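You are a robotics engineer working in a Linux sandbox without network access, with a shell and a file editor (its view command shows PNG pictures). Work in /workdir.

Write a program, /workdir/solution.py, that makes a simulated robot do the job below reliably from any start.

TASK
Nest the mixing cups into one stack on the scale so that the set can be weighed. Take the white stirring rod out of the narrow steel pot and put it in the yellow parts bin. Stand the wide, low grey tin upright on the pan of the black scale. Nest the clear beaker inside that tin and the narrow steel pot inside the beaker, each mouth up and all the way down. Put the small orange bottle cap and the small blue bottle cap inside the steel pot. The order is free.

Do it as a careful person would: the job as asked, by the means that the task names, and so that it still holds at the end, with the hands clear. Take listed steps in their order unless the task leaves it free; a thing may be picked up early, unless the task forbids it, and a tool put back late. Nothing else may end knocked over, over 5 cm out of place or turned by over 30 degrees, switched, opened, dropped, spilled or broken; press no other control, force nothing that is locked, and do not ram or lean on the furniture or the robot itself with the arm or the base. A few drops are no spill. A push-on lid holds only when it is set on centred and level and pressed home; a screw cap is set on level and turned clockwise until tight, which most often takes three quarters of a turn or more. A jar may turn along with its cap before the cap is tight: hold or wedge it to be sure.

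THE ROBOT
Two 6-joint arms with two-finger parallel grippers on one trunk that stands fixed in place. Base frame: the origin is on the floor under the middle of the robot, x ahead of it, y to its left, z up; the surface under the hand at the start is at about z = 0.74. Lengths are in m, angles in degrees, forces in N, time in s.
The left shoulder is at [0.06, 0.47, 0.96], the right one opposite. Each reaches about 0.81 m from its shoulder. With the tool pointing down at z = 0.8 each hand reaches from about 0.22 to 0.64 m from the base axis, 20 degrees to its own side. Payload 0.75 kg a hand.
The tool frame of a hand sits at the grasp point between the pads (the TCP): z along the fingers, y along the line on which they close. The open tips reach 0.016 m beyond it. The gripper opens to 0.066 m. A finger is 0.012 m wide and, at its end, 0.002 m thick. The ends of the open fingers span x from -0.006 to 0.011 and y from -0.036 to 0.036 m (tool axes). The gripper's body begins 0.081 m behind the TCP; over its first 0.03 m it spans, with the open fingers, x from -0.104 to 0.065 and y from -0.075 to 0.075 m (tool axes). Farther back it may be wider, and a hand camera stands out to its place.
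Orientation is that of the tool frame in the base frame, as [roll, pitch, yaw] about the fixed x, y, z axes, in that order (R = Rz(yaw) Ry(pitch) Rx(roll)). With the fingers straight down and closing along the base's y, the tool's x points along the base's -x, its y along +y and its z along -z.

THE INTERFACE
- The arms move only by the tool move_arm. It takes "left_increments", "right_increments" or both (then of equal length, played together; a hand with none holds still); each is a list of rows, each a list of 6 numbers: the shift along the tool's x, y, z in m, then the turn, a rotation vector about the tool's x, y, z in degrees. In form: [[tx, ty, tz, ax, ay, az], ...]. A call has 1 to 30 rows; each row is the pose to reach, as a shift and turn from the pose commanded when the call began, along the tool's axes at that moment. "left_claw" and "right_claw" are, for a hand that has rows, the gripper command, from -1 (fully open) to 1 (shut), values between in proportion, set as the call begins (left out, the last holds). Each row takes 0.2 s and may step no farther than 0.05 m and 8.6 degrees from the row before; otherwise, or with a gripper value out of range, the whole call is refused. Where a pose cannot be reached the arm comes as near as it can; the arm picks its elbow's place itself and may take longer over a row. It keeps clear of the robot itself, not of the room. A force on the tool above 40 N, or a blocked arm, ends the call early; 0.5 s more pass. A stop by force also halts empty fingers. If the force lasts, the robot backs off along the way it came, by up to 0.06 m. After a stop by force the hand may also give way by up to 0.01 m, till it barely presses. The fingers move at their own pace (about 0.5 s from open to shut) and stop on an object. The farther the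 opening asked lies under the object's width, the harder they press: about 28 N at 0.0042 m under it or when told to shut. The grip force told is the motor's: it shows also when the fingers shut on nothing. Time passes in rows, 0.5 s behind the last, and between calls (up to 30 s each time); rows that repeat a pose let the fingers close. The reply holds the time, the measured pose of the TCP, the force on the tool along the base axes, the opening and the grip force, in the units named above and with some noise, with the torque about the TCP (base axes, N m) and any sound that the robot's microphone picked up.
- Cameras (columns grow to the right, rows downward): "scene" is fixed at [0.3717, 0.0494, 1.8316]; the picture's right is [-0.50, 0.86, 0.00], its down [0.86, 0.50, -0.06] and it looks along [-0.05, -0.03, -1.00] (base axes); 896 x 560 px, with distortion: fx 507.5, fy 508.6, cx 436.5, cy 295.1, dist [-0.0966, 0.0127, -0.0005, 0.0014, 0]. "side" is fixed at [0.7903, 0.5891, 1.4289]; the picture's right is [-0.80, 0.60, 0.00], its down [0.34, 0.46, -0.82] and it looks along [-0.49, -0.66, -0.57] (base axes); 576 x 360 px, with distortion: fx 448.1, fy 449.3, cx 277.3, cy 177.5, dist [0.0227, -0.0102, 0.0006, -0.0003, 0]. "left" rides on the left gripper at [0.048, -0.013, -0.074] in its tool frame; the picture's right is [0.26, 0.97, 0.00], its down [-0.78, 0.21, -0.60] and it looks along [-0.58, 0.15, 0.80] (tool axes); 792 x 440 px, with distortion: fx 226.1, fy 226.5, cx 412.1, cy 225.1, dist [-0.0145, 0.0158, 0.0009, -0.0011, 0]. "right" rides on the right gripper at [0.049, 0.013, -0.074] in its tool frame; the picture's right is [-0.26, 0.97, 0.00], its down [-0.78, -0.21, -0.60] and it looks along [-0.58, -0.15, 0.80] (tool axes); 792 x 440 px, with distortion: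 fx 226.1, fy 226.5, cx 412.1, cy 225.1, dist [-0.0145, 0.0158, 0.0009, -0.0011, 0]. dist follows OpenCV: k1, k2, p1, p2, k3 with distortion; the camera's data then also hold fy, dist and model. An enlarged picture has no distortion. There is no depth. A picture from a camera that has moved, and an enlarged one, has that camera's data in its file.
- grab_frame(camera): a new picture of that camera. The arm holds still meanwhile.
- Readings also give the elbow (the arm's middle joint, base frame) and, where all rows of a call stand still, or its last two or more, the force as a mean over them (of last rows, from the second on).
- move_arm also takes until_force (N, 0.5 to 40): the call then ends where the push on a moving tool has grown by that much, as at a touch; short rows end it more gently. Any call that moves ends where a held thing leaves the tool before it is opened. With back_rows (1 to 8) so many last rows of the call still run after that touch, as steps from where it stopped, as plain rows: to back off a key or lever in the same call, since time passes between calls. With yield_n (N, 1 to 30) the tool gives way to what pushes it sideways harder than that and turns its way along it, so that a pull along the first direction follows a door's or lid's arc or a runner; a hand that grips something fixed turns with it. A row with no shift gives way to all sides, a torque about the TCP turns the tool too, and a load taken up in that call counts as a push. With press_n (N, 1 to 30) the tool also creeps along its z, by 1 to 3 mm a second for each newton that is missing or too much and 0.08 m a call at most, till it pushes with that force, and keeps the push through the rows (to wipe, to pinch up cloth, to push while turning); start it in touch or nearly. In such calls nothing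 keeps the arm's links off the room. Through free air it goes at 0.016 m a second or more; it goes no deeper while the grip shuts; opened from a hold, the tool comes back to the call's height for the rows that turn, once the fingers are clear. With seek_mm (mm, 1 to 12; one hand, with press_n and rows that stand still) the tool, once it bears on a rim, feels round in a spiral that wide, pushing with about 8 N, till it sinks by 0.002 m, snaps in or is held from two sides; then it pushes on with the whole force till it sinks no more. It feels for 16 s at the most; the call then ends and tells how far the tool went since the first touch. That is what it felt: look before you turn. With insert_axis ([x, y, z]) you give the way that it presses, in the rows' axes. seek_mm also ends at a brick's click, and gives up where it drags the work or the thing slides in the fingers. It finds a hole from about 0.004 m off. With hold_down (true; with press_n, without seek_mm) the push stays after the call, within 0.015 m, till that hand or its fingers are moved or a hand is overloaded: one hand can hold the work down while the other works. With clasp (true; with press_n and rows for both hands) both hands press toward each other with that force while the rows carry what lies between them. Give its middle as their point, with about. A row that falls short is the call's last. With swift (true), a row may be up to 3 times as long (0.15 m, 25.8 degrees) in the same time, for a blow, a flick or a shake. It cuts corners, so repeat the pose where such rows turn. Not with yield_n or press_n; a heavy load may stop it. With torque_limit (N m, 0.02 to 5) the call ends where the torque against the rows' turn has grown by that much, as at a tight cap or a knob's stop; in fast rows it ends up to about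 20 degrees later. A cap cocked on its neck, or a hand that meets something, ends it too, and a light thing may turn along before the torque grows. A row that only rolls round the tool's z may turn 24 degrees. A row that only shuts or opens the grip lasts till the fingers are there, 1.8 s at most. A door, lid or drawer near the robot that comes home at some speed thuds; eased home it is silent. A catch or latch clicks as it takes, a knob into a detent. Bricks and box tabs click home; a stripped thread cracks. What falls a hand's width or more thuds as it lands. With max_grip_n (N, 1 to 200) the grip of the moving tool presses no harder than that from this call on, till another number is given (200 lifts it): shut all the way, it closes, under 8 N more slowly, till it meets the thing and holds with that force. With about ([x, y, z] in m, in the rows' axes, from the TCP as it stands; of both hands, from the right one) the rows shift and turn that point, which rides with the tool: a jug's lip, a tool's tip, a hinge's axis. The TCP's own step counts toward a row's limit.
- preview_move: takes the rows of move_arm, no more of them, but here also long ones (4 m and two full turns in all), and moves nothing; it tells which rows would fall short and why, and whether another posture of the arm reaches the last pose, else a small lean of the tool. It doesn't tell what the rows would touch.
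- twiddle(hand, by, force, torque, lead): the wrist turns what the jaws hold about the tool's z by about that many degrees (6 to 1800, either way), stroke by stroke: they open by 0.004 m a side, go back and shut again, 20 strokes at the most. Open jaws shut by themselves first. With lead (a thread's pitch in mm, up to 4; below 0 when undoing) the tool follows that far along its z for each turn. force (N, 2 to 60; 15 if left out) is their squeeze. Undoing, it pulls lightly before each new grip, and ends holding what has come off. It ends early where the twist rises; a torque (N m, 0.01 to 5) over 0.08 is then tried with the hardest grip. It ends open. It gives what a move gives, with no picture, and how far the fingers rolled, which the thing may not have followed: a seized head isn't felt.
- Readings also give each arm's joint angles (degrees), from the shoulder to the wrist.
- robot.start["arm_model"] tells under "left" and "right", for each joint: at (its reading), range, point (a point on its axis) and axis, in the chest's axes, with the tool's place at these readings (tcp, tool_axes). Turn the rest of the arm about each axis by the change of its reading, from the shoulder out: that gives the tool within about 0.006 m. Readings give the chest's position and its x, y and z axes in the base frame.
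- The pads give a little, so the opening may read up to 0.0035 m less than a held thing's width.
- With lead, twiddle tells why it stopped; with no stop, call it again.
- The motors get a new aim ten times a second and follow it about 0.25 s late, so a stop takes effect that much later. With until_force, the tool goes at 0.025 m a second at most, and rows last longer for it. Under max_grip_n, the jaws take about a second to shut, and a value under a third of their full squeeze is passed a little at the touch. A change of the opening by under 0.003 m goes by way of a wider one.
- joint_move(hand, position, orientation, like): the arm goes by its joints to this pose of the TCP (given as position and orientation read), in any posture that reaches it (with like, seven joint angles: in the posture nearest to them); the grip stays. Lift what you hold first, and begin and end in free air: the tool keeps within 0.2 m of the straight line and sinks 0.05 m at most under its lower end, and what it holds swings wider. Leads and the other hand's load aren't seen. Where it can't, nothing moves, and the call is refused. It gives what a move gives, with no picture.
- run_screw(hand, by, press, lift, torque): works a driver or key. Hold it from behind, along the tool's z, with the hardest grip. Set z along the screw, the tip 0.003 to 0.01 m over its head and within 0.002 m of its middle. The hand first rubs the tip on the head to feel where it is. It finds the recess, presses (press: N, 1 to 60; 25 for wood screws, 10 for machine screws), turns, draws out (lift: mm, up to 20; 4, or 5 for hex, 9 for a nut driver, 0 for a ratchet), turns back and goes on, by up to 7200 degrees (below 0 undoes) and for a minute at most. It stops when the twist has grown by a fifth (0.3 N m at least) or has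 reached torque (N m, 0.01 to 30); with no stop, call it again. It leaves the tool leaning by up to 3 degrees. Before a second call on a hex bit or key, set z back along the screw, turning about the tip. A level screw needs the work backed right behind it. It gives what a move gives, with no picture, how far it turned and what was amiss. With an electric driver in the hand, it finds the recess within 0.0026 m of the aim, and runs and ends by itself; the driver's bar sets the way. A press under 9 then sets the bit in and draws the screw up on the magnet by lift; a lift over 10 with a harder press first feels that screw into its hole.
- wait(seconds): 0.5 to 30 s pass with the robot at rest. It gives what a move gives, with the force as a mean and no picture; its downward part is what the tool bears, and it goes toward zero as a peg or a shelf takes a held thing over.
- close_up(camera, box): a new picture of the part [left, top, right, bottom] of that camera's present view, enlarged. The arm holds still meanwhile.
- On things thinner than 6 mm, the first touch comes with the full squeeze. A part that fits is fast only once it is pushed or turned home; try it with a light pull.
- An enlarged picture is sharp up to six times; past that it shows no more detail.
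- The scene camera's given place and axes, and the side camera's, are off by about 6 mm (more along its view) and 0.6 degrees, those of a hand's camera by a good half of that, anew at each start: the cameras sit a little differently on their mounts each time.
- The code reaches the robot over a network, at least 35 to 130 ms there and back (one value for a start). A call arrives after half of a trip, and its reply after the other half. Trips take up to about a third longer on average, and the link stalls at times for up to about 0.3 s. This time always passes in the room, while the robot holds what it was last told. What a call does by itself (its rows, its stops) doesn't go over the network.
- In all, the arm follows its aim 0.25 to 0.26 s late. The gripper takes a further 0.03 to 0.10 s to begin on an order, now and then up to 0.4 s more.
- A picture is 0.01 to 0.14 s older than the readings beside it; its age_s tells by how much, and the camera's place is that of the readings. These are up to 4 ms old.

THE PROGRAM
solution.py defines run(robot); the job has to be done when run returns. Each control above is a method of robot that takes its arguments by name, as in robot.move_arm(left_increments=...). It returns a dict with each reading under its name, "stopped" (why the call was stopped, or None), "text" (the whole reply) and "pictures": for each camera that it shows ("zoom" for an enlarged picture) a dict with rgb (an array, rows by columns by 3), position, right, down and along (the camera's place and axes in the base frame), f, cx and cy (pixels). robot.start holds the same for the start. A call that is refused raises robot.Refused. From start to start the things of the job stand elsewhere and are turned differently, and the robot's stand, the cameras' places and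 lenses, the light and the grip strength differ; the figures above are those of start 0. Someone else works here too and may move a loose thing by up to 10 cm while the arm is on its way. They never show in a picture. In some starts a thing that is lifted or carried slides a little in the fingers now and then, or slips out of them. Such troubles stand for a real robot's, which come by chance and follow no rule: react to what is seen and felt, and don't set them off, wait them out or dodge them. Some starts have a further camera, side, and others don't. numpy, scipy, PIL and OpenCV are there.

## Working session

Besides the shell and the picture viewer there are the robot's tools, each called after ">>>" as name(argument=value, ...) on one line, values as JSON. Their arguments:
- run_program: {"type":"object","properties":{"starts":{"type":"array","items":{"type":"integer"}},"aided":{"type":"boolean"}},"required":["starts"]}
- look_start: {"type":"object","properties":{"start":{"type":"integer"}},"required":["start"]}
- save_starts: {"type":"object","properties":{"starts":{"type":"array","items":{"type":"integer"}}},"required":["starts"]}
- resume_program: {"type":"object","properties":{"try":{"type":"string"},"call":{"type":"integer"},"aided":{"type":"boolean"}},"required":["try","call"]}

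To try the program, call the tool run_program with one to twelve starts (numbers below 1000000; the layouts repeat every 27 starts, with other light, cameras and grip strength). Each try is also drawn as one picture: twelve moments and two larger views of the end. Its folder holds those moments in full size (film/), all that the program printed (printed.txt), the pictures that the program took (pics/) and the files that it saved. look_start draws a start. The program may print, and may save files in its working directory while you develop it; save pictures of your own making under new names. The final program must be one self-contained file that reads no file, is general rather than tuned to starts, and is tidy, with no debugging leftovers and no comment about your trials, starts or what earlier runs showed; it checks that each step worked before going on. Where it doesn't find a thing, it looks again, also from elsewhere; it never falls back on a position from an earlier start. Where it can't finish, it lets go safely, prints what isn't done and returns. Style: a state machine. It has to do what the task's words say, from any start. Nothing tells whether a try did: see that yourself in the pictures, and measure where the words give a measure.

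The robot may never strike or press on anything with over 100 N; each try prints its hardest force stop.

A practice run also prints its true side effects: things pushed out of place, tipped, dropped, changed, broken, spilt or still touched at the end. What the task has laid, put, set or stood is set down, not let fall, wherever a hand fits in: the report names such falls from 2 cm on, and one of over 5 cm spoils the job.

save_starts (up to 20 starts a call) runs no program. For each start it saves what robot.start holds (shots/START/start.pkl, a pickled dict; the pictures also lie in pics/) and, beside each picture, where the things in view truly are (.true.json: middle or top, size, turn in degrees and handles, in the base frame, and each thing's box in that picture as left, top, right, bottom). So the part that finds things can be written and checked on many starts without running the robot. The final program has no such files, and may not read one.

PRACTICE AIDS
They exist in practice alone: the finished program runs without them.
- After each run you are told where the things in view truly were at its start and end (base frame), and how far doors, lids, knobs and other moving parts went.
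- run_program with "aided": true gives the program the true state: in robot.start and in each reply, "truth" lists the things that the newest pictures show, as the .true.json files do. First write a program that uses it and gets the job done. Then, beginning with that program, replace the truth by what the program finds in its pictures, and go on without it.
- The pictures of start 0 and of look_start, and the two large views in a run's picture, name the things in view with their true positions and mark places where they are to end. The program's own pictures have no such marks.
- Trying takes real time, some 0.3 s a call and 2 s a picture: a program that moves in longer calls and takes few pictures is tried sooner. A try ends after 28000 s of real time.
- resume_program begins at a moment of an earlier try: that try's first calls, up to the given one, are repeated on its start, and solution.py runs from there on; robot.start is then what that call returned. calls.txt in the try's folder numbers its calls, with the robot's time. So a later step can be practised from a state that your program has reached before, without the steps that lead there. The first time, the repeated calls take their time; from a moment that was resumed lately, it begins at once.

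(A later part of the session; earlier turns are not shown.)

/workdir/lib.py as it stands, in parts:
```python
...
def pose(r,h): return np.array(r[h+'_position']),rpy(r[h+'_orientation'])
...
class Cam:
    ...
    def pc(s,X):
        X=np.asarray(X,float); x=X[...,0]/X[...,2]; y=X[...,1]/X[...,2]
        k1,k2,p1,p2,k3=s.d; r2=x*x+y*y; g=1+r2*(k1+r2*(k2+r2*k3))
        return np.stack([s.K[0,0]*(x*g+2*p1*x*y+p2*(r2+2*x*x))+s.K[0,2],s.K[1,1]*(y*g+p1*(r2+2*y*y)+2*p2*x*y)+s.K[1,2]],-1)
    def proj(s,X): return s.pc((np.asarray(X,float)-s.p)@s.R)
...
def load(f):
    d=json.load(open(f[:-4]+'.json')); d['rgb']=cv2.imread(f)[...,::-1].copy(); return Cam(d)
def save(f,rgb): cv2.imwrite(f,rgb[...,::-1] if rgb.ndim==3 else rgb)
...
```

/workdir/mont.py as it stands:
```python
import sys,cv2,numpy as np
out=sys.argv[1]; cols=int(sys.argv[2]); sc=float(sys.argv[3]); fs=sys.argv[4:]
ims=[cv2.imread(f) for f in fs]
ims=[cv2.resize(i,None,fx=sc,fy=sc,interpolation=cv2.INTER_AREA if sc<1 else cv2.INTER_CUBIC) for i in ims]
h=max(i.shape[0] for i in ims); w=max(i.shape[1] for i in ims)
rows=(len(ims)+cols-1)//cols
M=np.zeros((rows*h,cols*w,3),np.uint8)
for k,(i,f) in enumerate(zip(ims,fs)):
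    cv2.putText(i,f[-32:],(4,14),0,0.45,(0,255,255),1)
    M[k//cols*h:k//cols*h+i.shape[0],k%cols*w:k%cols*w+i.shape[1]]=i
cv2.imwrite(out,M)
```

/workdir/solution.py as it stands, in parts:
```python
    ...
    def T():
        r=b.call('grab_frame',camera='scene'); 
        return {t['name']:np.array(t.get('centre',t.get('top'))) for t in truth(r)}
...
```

>>> run_program(starts=[1], aided=true)

```text
start 1: the program ran to its end; ended at 40 s after 50 calls; force stops 0; side effects: none; picture: runs/005_start1/film.png
truly, at the start (base frame, m): stirring rod middle [0.35, 0.189, 0.816], turned -90.0 degrees; repair kit bin middle [0.54, 0.268, 0.802], turned 0.0 degrees; scrap tin middle [0.319, -0.25, 0.77], turned 75.0 degrees; bench scale pan top [0.518, 0.018, 0.758], turned -90.0 degrees; lab beaker middle [0.444, -0.222, 0.787], turned -70.0 degrees; stirrer pot middle [0.35, 0.208, 0.78], turned -90.0 degrees; lid middle [0.33, 0.088, 0.748], turned -90.0 degrees; lid middle [0.33, -0.042, 0.748], turned -90.0 degrees; bench scale tare button middle [0.414, -0.037, 0.759], slid to -0.0 (shut 0.0, open 0.002); bench scale middle [0.5, 0.018, 0.749], turned -90.0 degrees
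truly, at the end (base frame, m): stirring rod middle [0.35, 0.189, 0.816], turned -90.0 degrees; repair kit bin middle [0.54, 0.268, 0.802], turned 0.0 degrees; scrap tin middle [0.319, -0.25, 0.77], turned 75.0 degrees; bench scale pan top [0.518, 0.018, 0.758], turned -90.0 degrees; lab beaker middle [0.444, -0.222, 0.787], turned -70.0 degrees; stirrer pot middle [0.35, 0.208, 0.78], turned -90.0 degrees; lid middle [0.33, 0.088, 0.748], turned -90.0 degrees; lid middle [0.33, -0.042, 0.748], turned -90.0 degrees; stator middle [0.5, -0.55, 0.907], turned 95.0 degrees; bench scale tare button middle [0.414, -0.037, 0.759], slid to -0.0 (shut 0.0, open 0.002); pad of route cards middle [0.37, 0.5, 0.745], turned -90.0 degrees; bore gauge middle [0.68, -0.162, 0.91], turned -90.0 degrees; bench scale middle [0.5, 0.018, 0.749], turned -90.0 degrees; earthing finger middle [0.621, -0.55, 0.809], slid to 0.006 (shut 0.0, open 0.012)
truly, parts that move: bench scale tare button slides from 0 (shut) to 2 (open) mm: -0 at the start, -0 to -0 on the way, -0 at the end; index button slides from 0 (shut) to 4 (open) mm: -0 at the start, -0 to -0 on the way, -0 at the end; barcode scanner trigger turns from 0 (shut) to 12 (open) degrees: -0 at the start, -0 to -0 on the way, -0 at the end; air valve turns from 0 (shut) to 90 (open) degrees: 90 at the start, 90 to 90 on the way, 90 at the end; earthing finger slides from 0 (shut) to 12 (open) mm: 6 at the start, 6 to 6 on the way, 6 at the end
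  at left 0 [-1.5  3.8  8.6] [-0.3 -0.5  0.4] [-9.4, 8.7, -0.4]
  at left 1 [-0.3 -1.4 -1. ] [ 0.1 -0.1 -0.4] [-10.6, 8.7, -0.7]
  at left 0 [ 2.7 -2.   4.2] [-0.3 -0.4 -0.3] [1.4, -1.4, 7.1]
  at left 1 [-0.3  0.8 -0.9] [-0.1 -0.1 -0.1] [1.3, -2.4, 6.5]
  at left 0 [ 0.5 -0.5 -0.7] [0.3 0.7 0.4] [6.2, -3.5, 1.4]
  at left 1 [ 1.1 -0.5  0.4] [-0.3 -0.2  0.3] [2.9, -3.1, 4.1]
  at right 0 [-1.7  0.9  8.1] [ 0.6 -0.8 -0.4] [1.9, 1.6, 7.2]
  at right 1 [-0.5 -0.6 -1.3] [-0.2  0.1  0.6] [-3.9, -1.6, 2.8]
  at right 0 [2.8 1.1 3. ] [0.2 0.1 0.2] [2.6, 2.5, 7.6]
  at right 1 [ 0.7 -1.2 -0.6] [-0.  -0.3 -0.4] [3.0, 2.0, 5.6]
  at right 0 [10.3  5.2  6.9] [-3.5  4.3 -0.2] [5.7, 2.2, 7.4]
  at right 1 [9.6 4.9 6.5] [-3.7  4.2  0.1] [5.2, 0.8, 7.5]
  at right 0 [-3.6  4.7  8.9] [ 0.8 -0.8  0.3] [-14.2, -9.7, -4.1]
  at right 1 [ 0.6 -0.2 -0.8] [-0.1  0.2 -0.2] [-13.2, -8.6, -1.5]
  at right 0 [5.7 2.6 3. ] [ 0.2 -0.3 -0.2] [3.5, 2.0, 6.0]
  at right 1 [-0.5 -1.3 -5. ] [-0.3  0.3 -0.1] [5.5, 3.8, 2.7]
  at right 0 [-2.3 -0.8 -3.5] [-0.5  1.  -0.1] [10.0, 5.9, -7.7]
  at right 1 [0.1 0.4 0.1] [-0.1 -0.2  0.4] [11.1, 6.9, -7.1]
```

```bash
cd /workdir/runs/005_start1; python3 ../../mont.py ../../v/m.png 3 0.85 $(ls pics/*zoom.png)
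```

```text
(no output)
```

View /workdir/v/m.png

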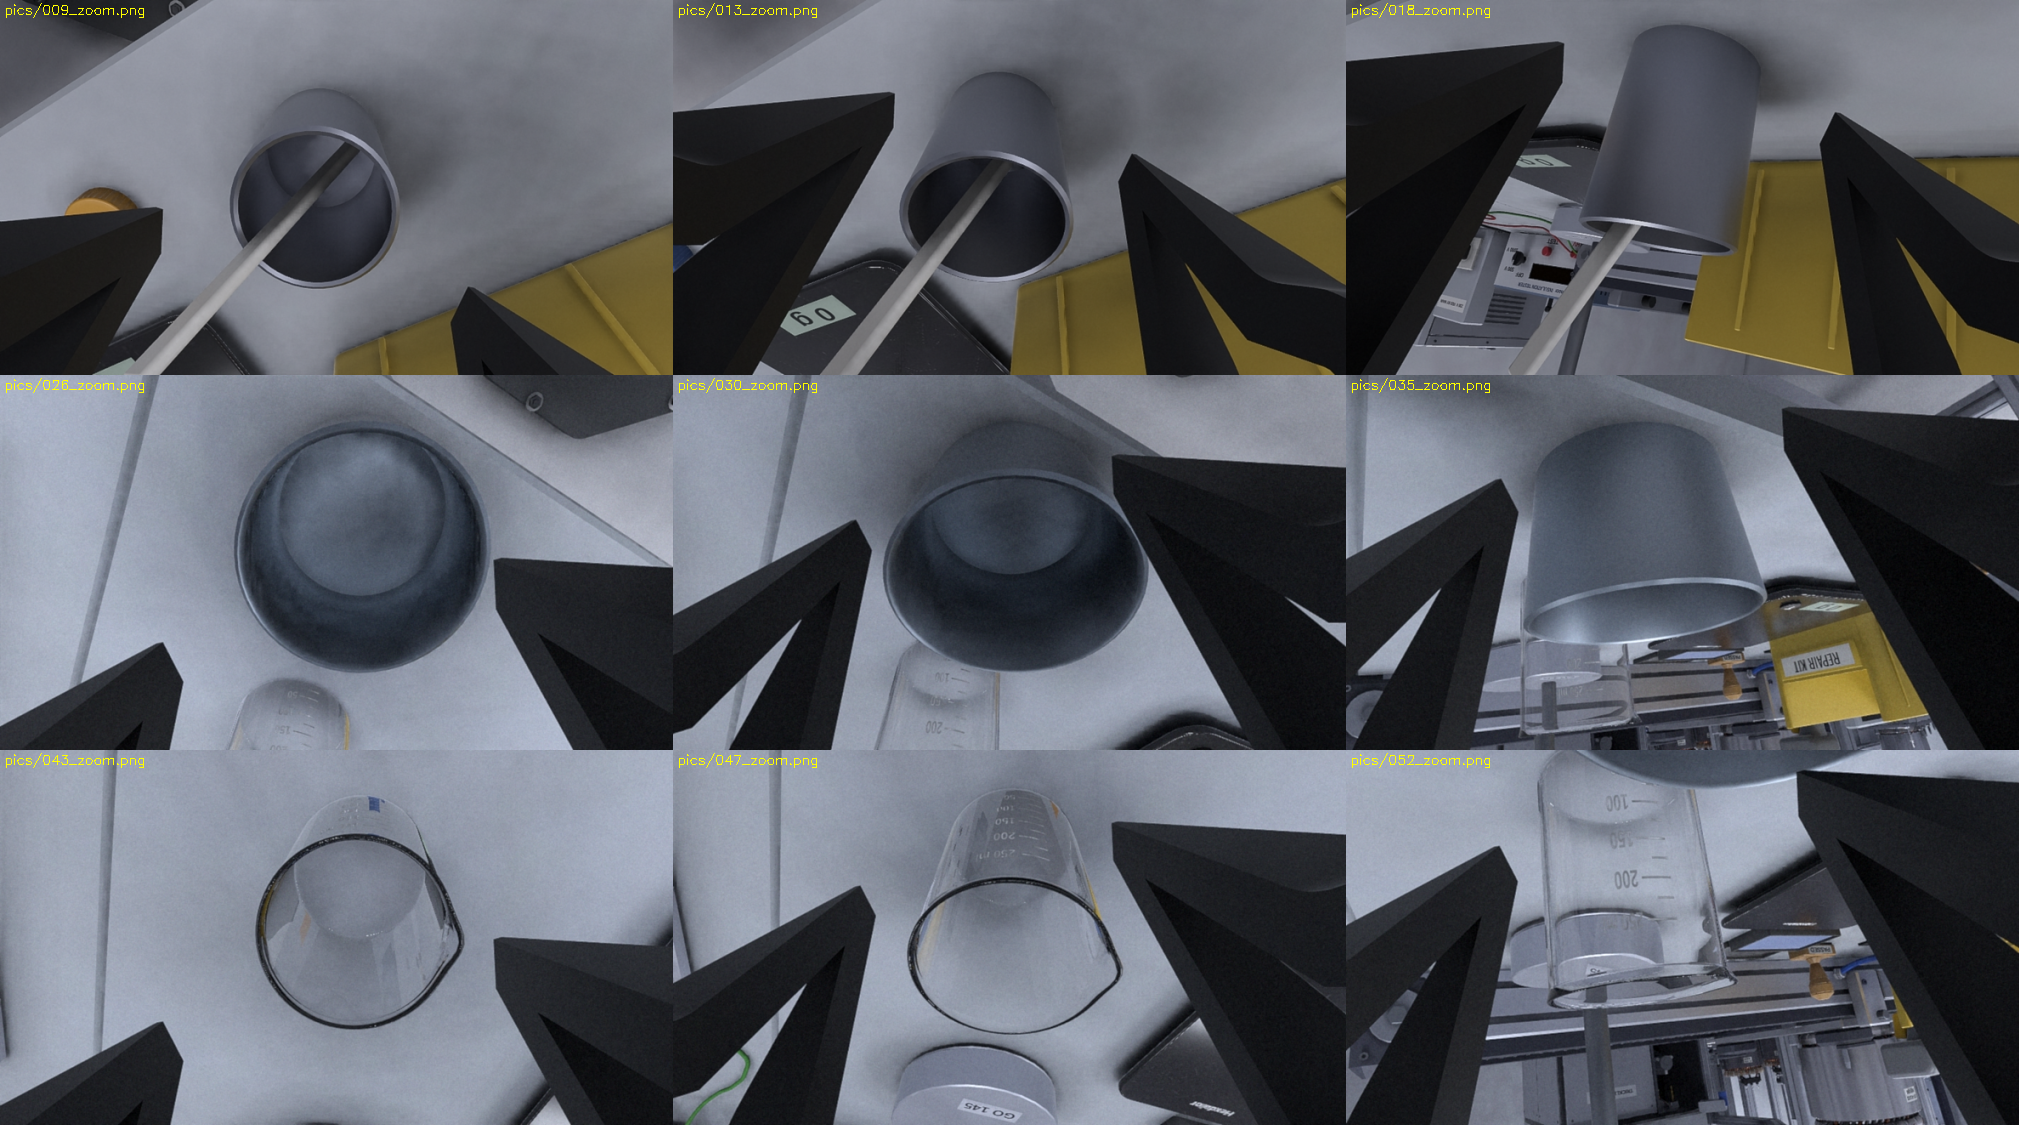

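```bash
cd /workdir; cat > t2.py <<'E'
from lib import *
tiles=[]
for s in range(8):
    d=pickle.load(open(f'shots/{s}/start.pkl','rb'))
    row=[]
    for h in('left','right'):
        c=Cam(d['pictures'][h]); p,R=pose(d,h)
        print(s,h,(R.T@(c.p-p)*1000).round(1),(R.T@c.R[:,2]).round(3),(R.T@c.R[:,0]).round(3),c.K[0,0],c.K[0,2],c.K[1,2],c.rgb.shape,d[h+'_width'])
        if s<4:
          im=c.rgb.copy()
          im=(255*(im/255.)**.55).astype(np.uint8)
          u0=c.proj(p+R@[0,0,.016]).astype(int)
          x0,y0=u0[0]-160,u0[1]-60
          im=cv2.resize(im[y0:y0+150,x0:x0+320],None,fx=3,fy=3,interpolation=cv2.INTER_CUBIC)
          for y in(-.033,.033):
            for x in(-.006,.006):
                u=(c.proj(p+R@[x,y,.016])-[x0,y0]+.5)*3-.5; cv2.circle(im,tuple(u.round().astype(int)),3,(255,0,0),-1)
          row.append(im)
    if row: tiles.append(np.hstack(row))
save('v/m.png',np.vstack(tiles[:3]))
E
python3 t2.py
```

```text
0 left [ 47.5 -12.1 -74.8] [-0.576  0.152  0.803] [ 0.255  0.967 -0.001] 226.1 412.1 225.1 (440, 792, 3) 0.0661
0 right [ 48.7  14.  -74.3] [-0.576 -0.153  0.803] [-0.257  0.966  0.   ] 226.1 412.1 225.1 (440, 792, 3) 0.0661
1 left [ 47.  -13.1 -74.3] [-0.577  0.155  0.802] [ 0.258  0.966 -0.001] 226.1 412.1 225.1 (440, 792, 3) 0.0659
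1 right [ 48.   13.7 -74.4] [-0.577 -0.152  0.802] [-0.254  0.967  0.001] 226.1 412.1 225.1 (440, 792, 3) 0.0659
2 left [ 49.9 -11.8 -74.7] [-0.577  0.153  0.803] [ 0.255  0.967 -0.001] 226.1 412.1 225.1 (440, 792, 3) 0.0659
2 right [ 49.7  12.5 -74.8] [-0.576 -0.153  0.803] [-0.258  0.966 -0.001] 226.1 412.1 225.1 (440, 792, 3) 0.0659
3 left [ 50.  -13.8 -74.7] [-0.577  0.153  0.802] [0.256 0.967 0.   ] 226.1 412.1 225.1 (440, 792, 3) 0.066
3 right [ 48.9  11.7 -74.1] [-0.577 -0.153  0.802] [-0.257  0.966 -0.001] 226.1 412.1 225.1 (440, 792, 3) 0.066
4 left [ 47.7 -12.1 -74.3] [-0.576  0.155  0.803] [ 0.258  0.966 -0.001] 226.1 412.1 225.1 (440, 792, 3) 0.0659
4 right [ 48.4  13.8 -74.3] [-0.576 -0.152  0.803] [-0.255  0.967 -0.   ] 226.1 412.1 225.1 (440, 792, 3) 0.0659
5 left [ 48.3 -11.4 -75. ] [-0.577  0.153  0.802] [ 0.255  0.967 -0.001] 226.1 412.1 225.1 (440, 792, 3) 0.066
5 right [ 49.5  13.6 -74.3] [-0.576 -0.152  0.803] [-0.257  0.966 -0.002] 226.1 412.1 225.1 (440, 792, 3) 0.066
6 left [ 47.1 -12.  -74.6] [-0.577  0.152  0.802] [0.257 0.966 0.002] 226.1 412.1 225.1 (440, 792, 3) 0.066
6 right [ 48.3  14.3 -74.5] [-0.578 -0.153  0.802] [-0.255  0.967  0.   ] 226.1 412.1 225.1 (440, 792, 3) 0.066
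7 left [ 48.  -13.8 -74.8] [-0.578  0.153  0.802] [0.256 0.967 0.   ] 226.1 412.1 225.1 (440, 792, 3) 0.066
7 right [ 47.4  12.4 -74.2] [-0.578 -0.152  0.802] [-0.255  0.967 -0.001] 226.1 412.1 225.1 (440, 792, 3) 0.066
```

View /workdir/v/m.png

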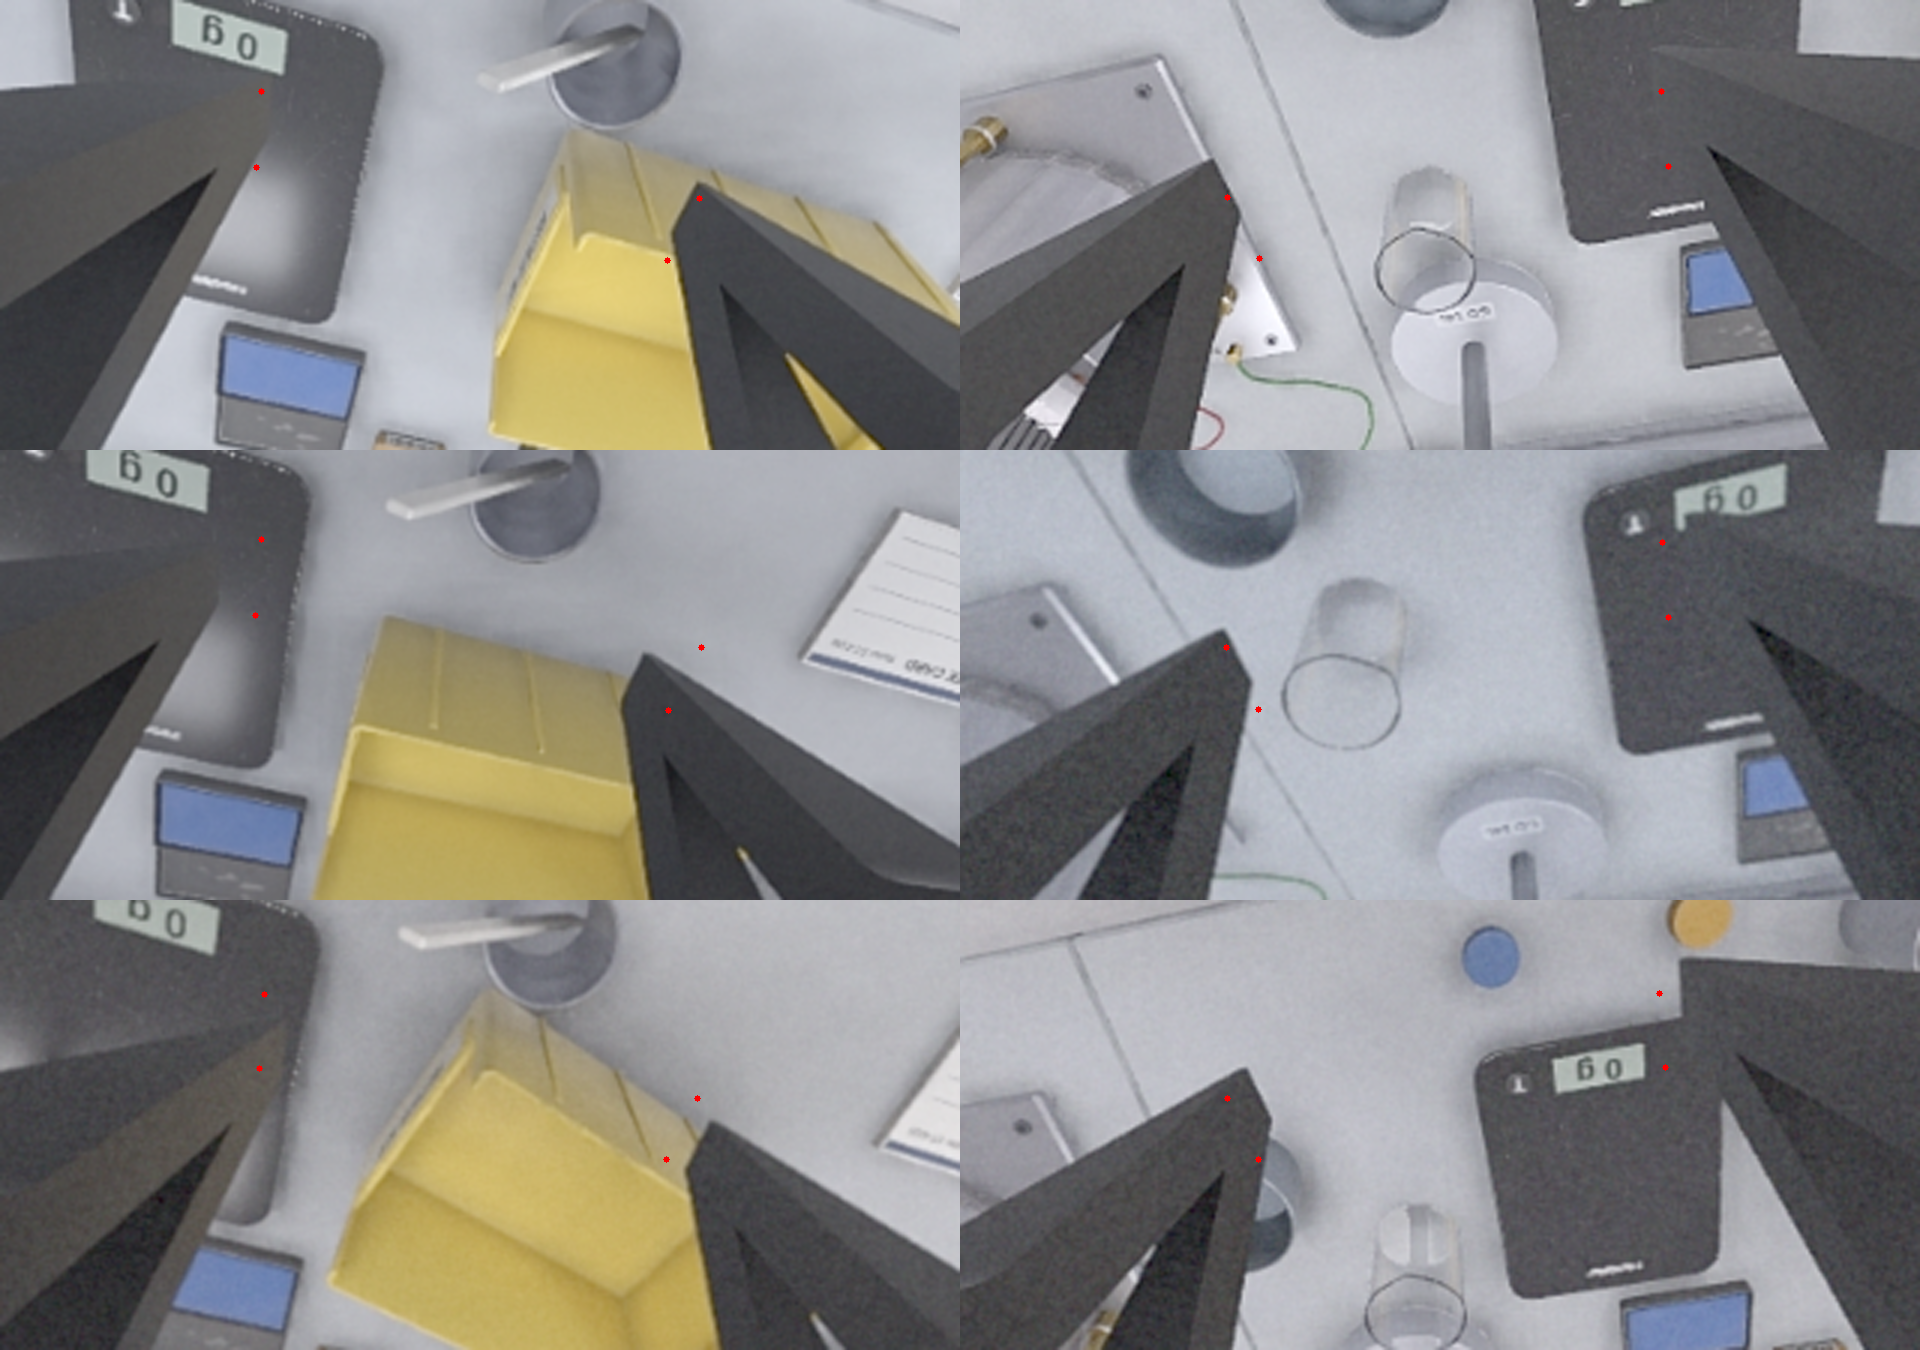

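```bash
cd /workdir; cat > t3.py <<'E'
from lib import *
from scipy.optimize import minimize
from scipy.ndimage import map_coordinates
L=pickle.load(open('runs/004_start0/log.pkl','rb'))
E=[e for e in L if e['cam']=='left' and e['tag'] in('open','shut','w30','stirrer pot 0 0.08','stirrer pot 30 0.02')]
for e in L:
    if e['cam'] in('left','right'):
        c=Cam(e['pic']); p,R=pose(e['read'],e['cam']); print(e['cam'],(R.T@(c.p-p)*1000).round(1),end=' ')
print()
def segs(m,w):
    a,nx,iy,fx,oy,t=m; out=[]
    for s in(-1,1):
        P=lambda x,y,h:np.array([x,s*(w/2+y),-h])
        out+=[(P(a,0,0),P(-a,0,0),6),(P(-a,0,0),P(-a-fx*.06,iy*.06,.06),30),(P(a,t,0),P(a+nx*.035,t+oy*.035,.035),20),(P(a,0,0),P(a+nx*.045,iy*.045,.045),20)]
    return out
def pts(m,w):
    P=[];T=[]
    for A,B,n in segs(m,w):
        t=(np.arange(n)+.5)/n; P.append(A+t[:,None]*(B-A)); T.append(np.tile((B-A)/np.linalg.norm(B-A),(n,1)))
    return np.vstack(P),np.vstack(T)
def grads(c,s):
    g=cv2.GaussianBlur(np.sqrt(c.rgb.astype(np.float32).mean(2)+2),(0,0),s)
    return cv2.Sobel(g,-1,1,0)/8*s,cv2.Sobel(g,-1,0,1)/8*s
D=[(Cam(e['pic']),pose(e['read'],'left'),e['read']['left_width']) for e in E]
def f(x,G):
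    S=0
    for (c,(p,R),w),(gx,gy) in zip(D,G):
        P,T=pts(x[3:]*[.001,.1,.1,.1,.1,.001],w); P=P+x[:3]*.001
        u=c.proj(p+P@R.T); t=c.proj(p+(P+T*1e-4)@R.T)-u; t/=np.linalg.norm(t,axis=1)[:,None]
        g=np.abs(map_coordinates(gx,u.T[::-1],order=1)*t[:,1]-map_coordinates(gy,u.T[::-1],order=1)*t[:,0]); S+=(g/(g+.5)).mean()
    return -S
x=np.array([4,1,14,5,2.3,.96,3.8,4.6,1.5])
for s in(5,2.5,1.2,.8):
    G=[grads(d[0],s) for d in D]
    for k in range(2): r=minimize(f,x,args=(G,),method='Nelder-Mead',options=dict(initial_simplex=np.vstack([x,x+np.eye(9)*s*.2]),maxfev=1200)); x=r.x
    print(s,x.round(2),r.fun)
out=[]
for c,(p,R),w in D[:4]:
    im=(255*(c.rgb/255.)**.55).astype(np.uint8); im=cv2.resize(im[110:330,230:640],None,fx=2.3,fy=2.3,interpolation=cv2.INTER_CUBIC)
    P,T=pts(x[3:]*[.001,.1,.1,.1,.1,.001],w); u=(c.proj(p+(P+x[:3]*.001)@R.T)-[230,110]+.5)*2.3-.5
    for q in u: cv2.circle(im,tuple(q.round().astype(int)),1,(255,0,0),-1)
    out.append(im)
save('v/m.png',np.vstack([np.hstack(out[:2]),np.hstack(out[2:])]))
E
python3 t3.py
```

```text
left [ 48.1 -11.5 -74.1] left [ 48.  -11.3 -74.2] left [ 50.  -12.3 -74.3] left [ 49.  -11.3 -74.7] left [ 48.6 -11.3 -74.6] left [ 48.8 -11.2 -74.5] left [ 48.3 -11.5 -74.4] right [ 47.8  13.9 -74.3] right [ 47.9  13.9 -74.3] right [ 48.5  13.7 -73.7] right [ 48.   13.7 -74. ] right [ 48.2  13.9 -74.2] right [ 48.3  14.1 -74.2] right [ 48.   13.8 -73.9] right [ 48.5  14.1 -74.1] 
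5 [ 2.96  0.63 19.7   4.31  3.28  1.39  4.6   1.57  3.91] -3.346067395868914
2.5 [ 2.73  0.89 24.75  3.39  3.19  1.73  5.62  1.59  2.56] -3.039928137206112
1.2 [ 2.68  0.96 24.16  4.08  2.99  1.71  5.43  2.15  0.47] -2.495552666633266
0.8 [ 2.64  0.93 23.8   4.27  3.    1.69  5.41  2.22  0.31] -2.131339589316769
```

View /workdir/v/m.png

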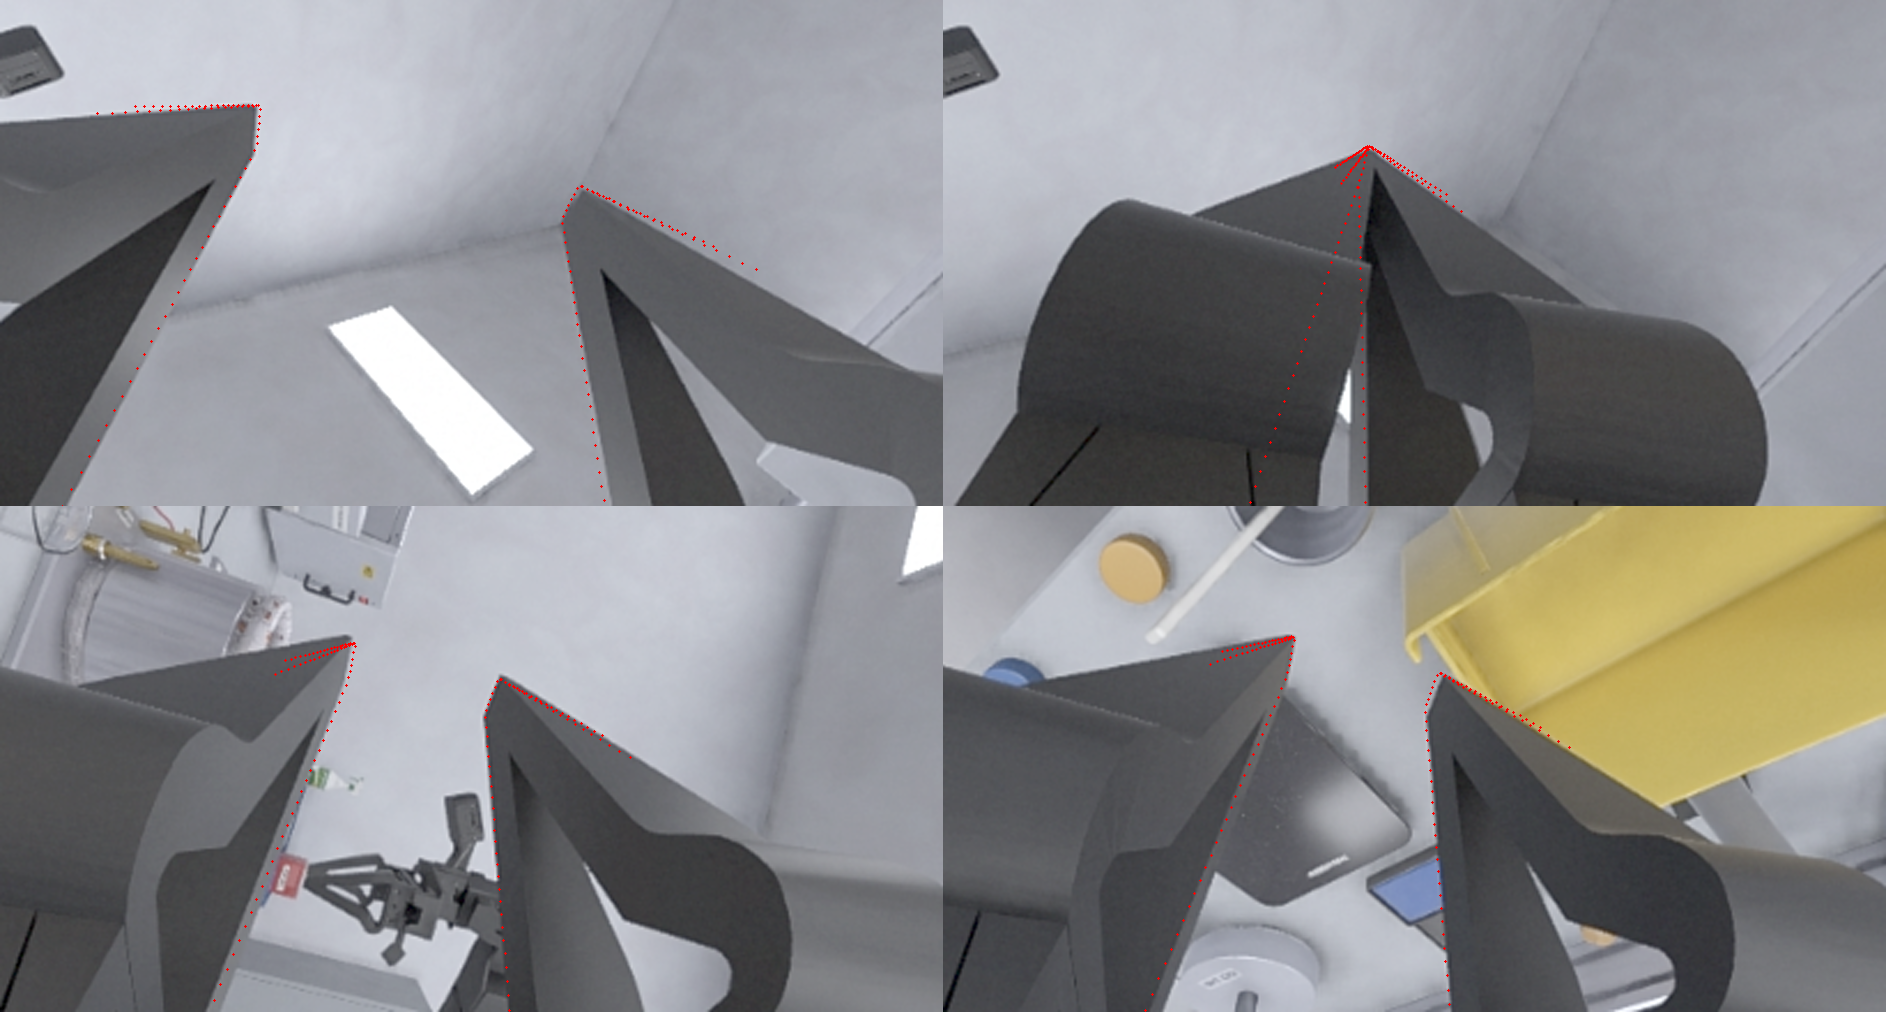

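```bash
cd /workdir; cat > t3.py <<'E'
from lib import *
from scipy.optimize import least_squares
from scipy.ndimage import map_coordinates
L=pickle.load(open('runs/004_start0/log.pkl','rb')); L5=pickle.load(open('runs/005_start1/log.pkl','rb'))
sets=[[e for e in L if e['cam']=='left' and e['tag'] in('open','shut','w30','stirrer pot 0 0.08')],
      [e for e in L if e['cam']=='right'][:3],
      [e for e in L5 if e['cam']=='left'][:4],[e for e in L5 if e['cam']=='right'][:4]+[e for e in L5 if e['cam']=='right'][6:10]]
def segs(m,w,cy):
    a,nx,iy,fx,oy,t=m; out=[]
    for s in(-1,1):
        P=lambda x,y,h:np.array([x,s*(w/2+y),-h])
        if w>.02: out+=[(P(a*.8,0,0),P(-a*.8,0,0),6),(P(-a-fx*.002,iy*.002,.002),P(-a-fx*.05,iy*.05,.05),20)]
        if w<.05 or s*cy>0: out+=[(P(a+nx*.002,t+oy*.002,.002),P(a+nx*.03,t+oy*.03,.03),20)]
        else: out+=[(P(a+nx*.002,t+oy*.002,.002),P(a+nx*.03,t+oy*.03,.03),20)]
    return out
def pts(m,w,cy):
    P=[];T=[]
    for A,B,n in segs(m,w,cy):
        t=(np.arange(n)+.5)/n; P.append(A+t[:,None]*(B-A)); T.append(np.tile((B-A)/np.linalg.norm(B-A),(n,1)))
    return np.vstack(P),np.vstack(T)
D=[]
for k,S in enumerate(sets):
    for e in S:
        c=Cam(e['pic']); p,R=pose(e['read'],e['cam']); D.append((k,c,R.T@c.R,e['read'][e['cam']+'_width'],-1 if e['cam']=='left' else 1,cv2.GaussianBlur(np.sqrt(c.rgb.astype(np.float32).mean(2)+2),(0,0),.8)))
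SC=np.array([.001,.1,.1,.1,.1,.001])
def pr(x,d):
    k,c,M,w,cy,g=d; P,T=pts(x[:6]*SC,w,cy); P=P+x[6+3*k:9+3*k]*.001
    u=c.pc(P@M); t=c.pc((P+T*1e-4)@M)-u; t/=np.linalg.norm(t,axis=1)[:,None]; return u,np.c_[t[:,1],-t[:,0]]
x=np.array([4.5,2.3,.96,3.8,4.6,1.,-45.5,12.4,96,-44,-13,90,-50,6,96,-46,-13,92.])
for rng in(14,10,7,5,3,2,2):
    tg=[]
    for d in D:
        u,n=pr(x,d); r=rng*d[1].K[0,0]/226; t=np.arange(-r,r+.01,.25); q=u[:,None]+t[None,:,None]*n[:,None]
        v=map_coordinates(d[5],[q[...,1],q[...,0]],order=1,mode='nearest'); g=np.abs(v[:,4:]-v[:,:-4]); j=g.argmax(1)
        tg.append((u+n*t[j+2][:,None],n,(g.max(1)>.5)*226/d[1].K[0,0]))
    f=lambda x:np.concatenate([((pr(x,d)[0]-q)*n).sum(1)*w for d,(q,n,w) in zip(D,tg)])
    r=least_squares(f,x,loss='cauchy',f_scale=rng/6); x=r.x; print(rng,x.round(2),np.median(np.abs(r.fun)).round(2))
out=[]
for d in (D[0],D[1],D[8],D[-1]):
    c=d[1]; im=(255*(c.rgb/255.)**.55).astype(np.uint8); u,n=pr(x,d)
    if c.K[0,0]<230: im=cv2.resize(im[110:330,230:626],None,fx=2,fy=2,interpolation=cv2.INTER_CUBIC); u=(u-[230,110]+.5)*2-.5
    for q in u: cv2.circle(im,tuple(q.round().astype(int)),1,(255,0,0),-1)
    out.append(im[:440])
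save('v/m.png',np.vstack([np.hstack(out[:2]),np.hstack(out[2:])]))
E
python3 t3.py
```

```text
14 [  4.9    2.08   1.12   3.88   4.19   1.58 -45.57  11.94  94.37 -41.55
 -13.87  90.82 -50.47   6.35  94.54 -42.78 -11.3   87.92] 0.36
10 [  4.92   2.03   1.     3.62   4.33   1.65 -45.89  12.13  95.1  -42.13
 -14.18  92.44 -50.46   6.3   94.35 -42.76 -11.21  87.78] 0.3
7 [  4.88   2.06   0.98   3.54   4.23   2.04 -46.11  12.2   95.47 -42.45
 -14.36  93.14 -50.52   6.3   94.26 -42.83 -11.21  87.78] 0.27
5 [  4.83   2.06   0.98   3.56   4.24   2.3  -46.14  12.22  95.41 -42.6
 -14.43  93.45 -50.52   6.31  94.29 -42.86 -11.21  87.76] 0.26
3 [  4.8    2.07   0.96   3.51   4.19   2.6  -46.22  12.26  95.43 -42.73
 -14.48  93.64 -50.52   6.33  94.4  -42.92 -11.2   87.75] 0.24
2 [  4.83   2.07   0.97   3.51   4.19   2.51 -46.21  12.27  95.46 -42.71
 -14.48  93.61 -50.49   6.35  94.51 -42.93 -11.19  87.77] 0.24
2 [  4.81   2.09   0.96   3.5    4.12   2.63 -46.22  12.26  95.44 -42.72
 -14.47  93.59 -50.51   6.35  94.54 -42.94 -11.19  87.76] 0.25
```

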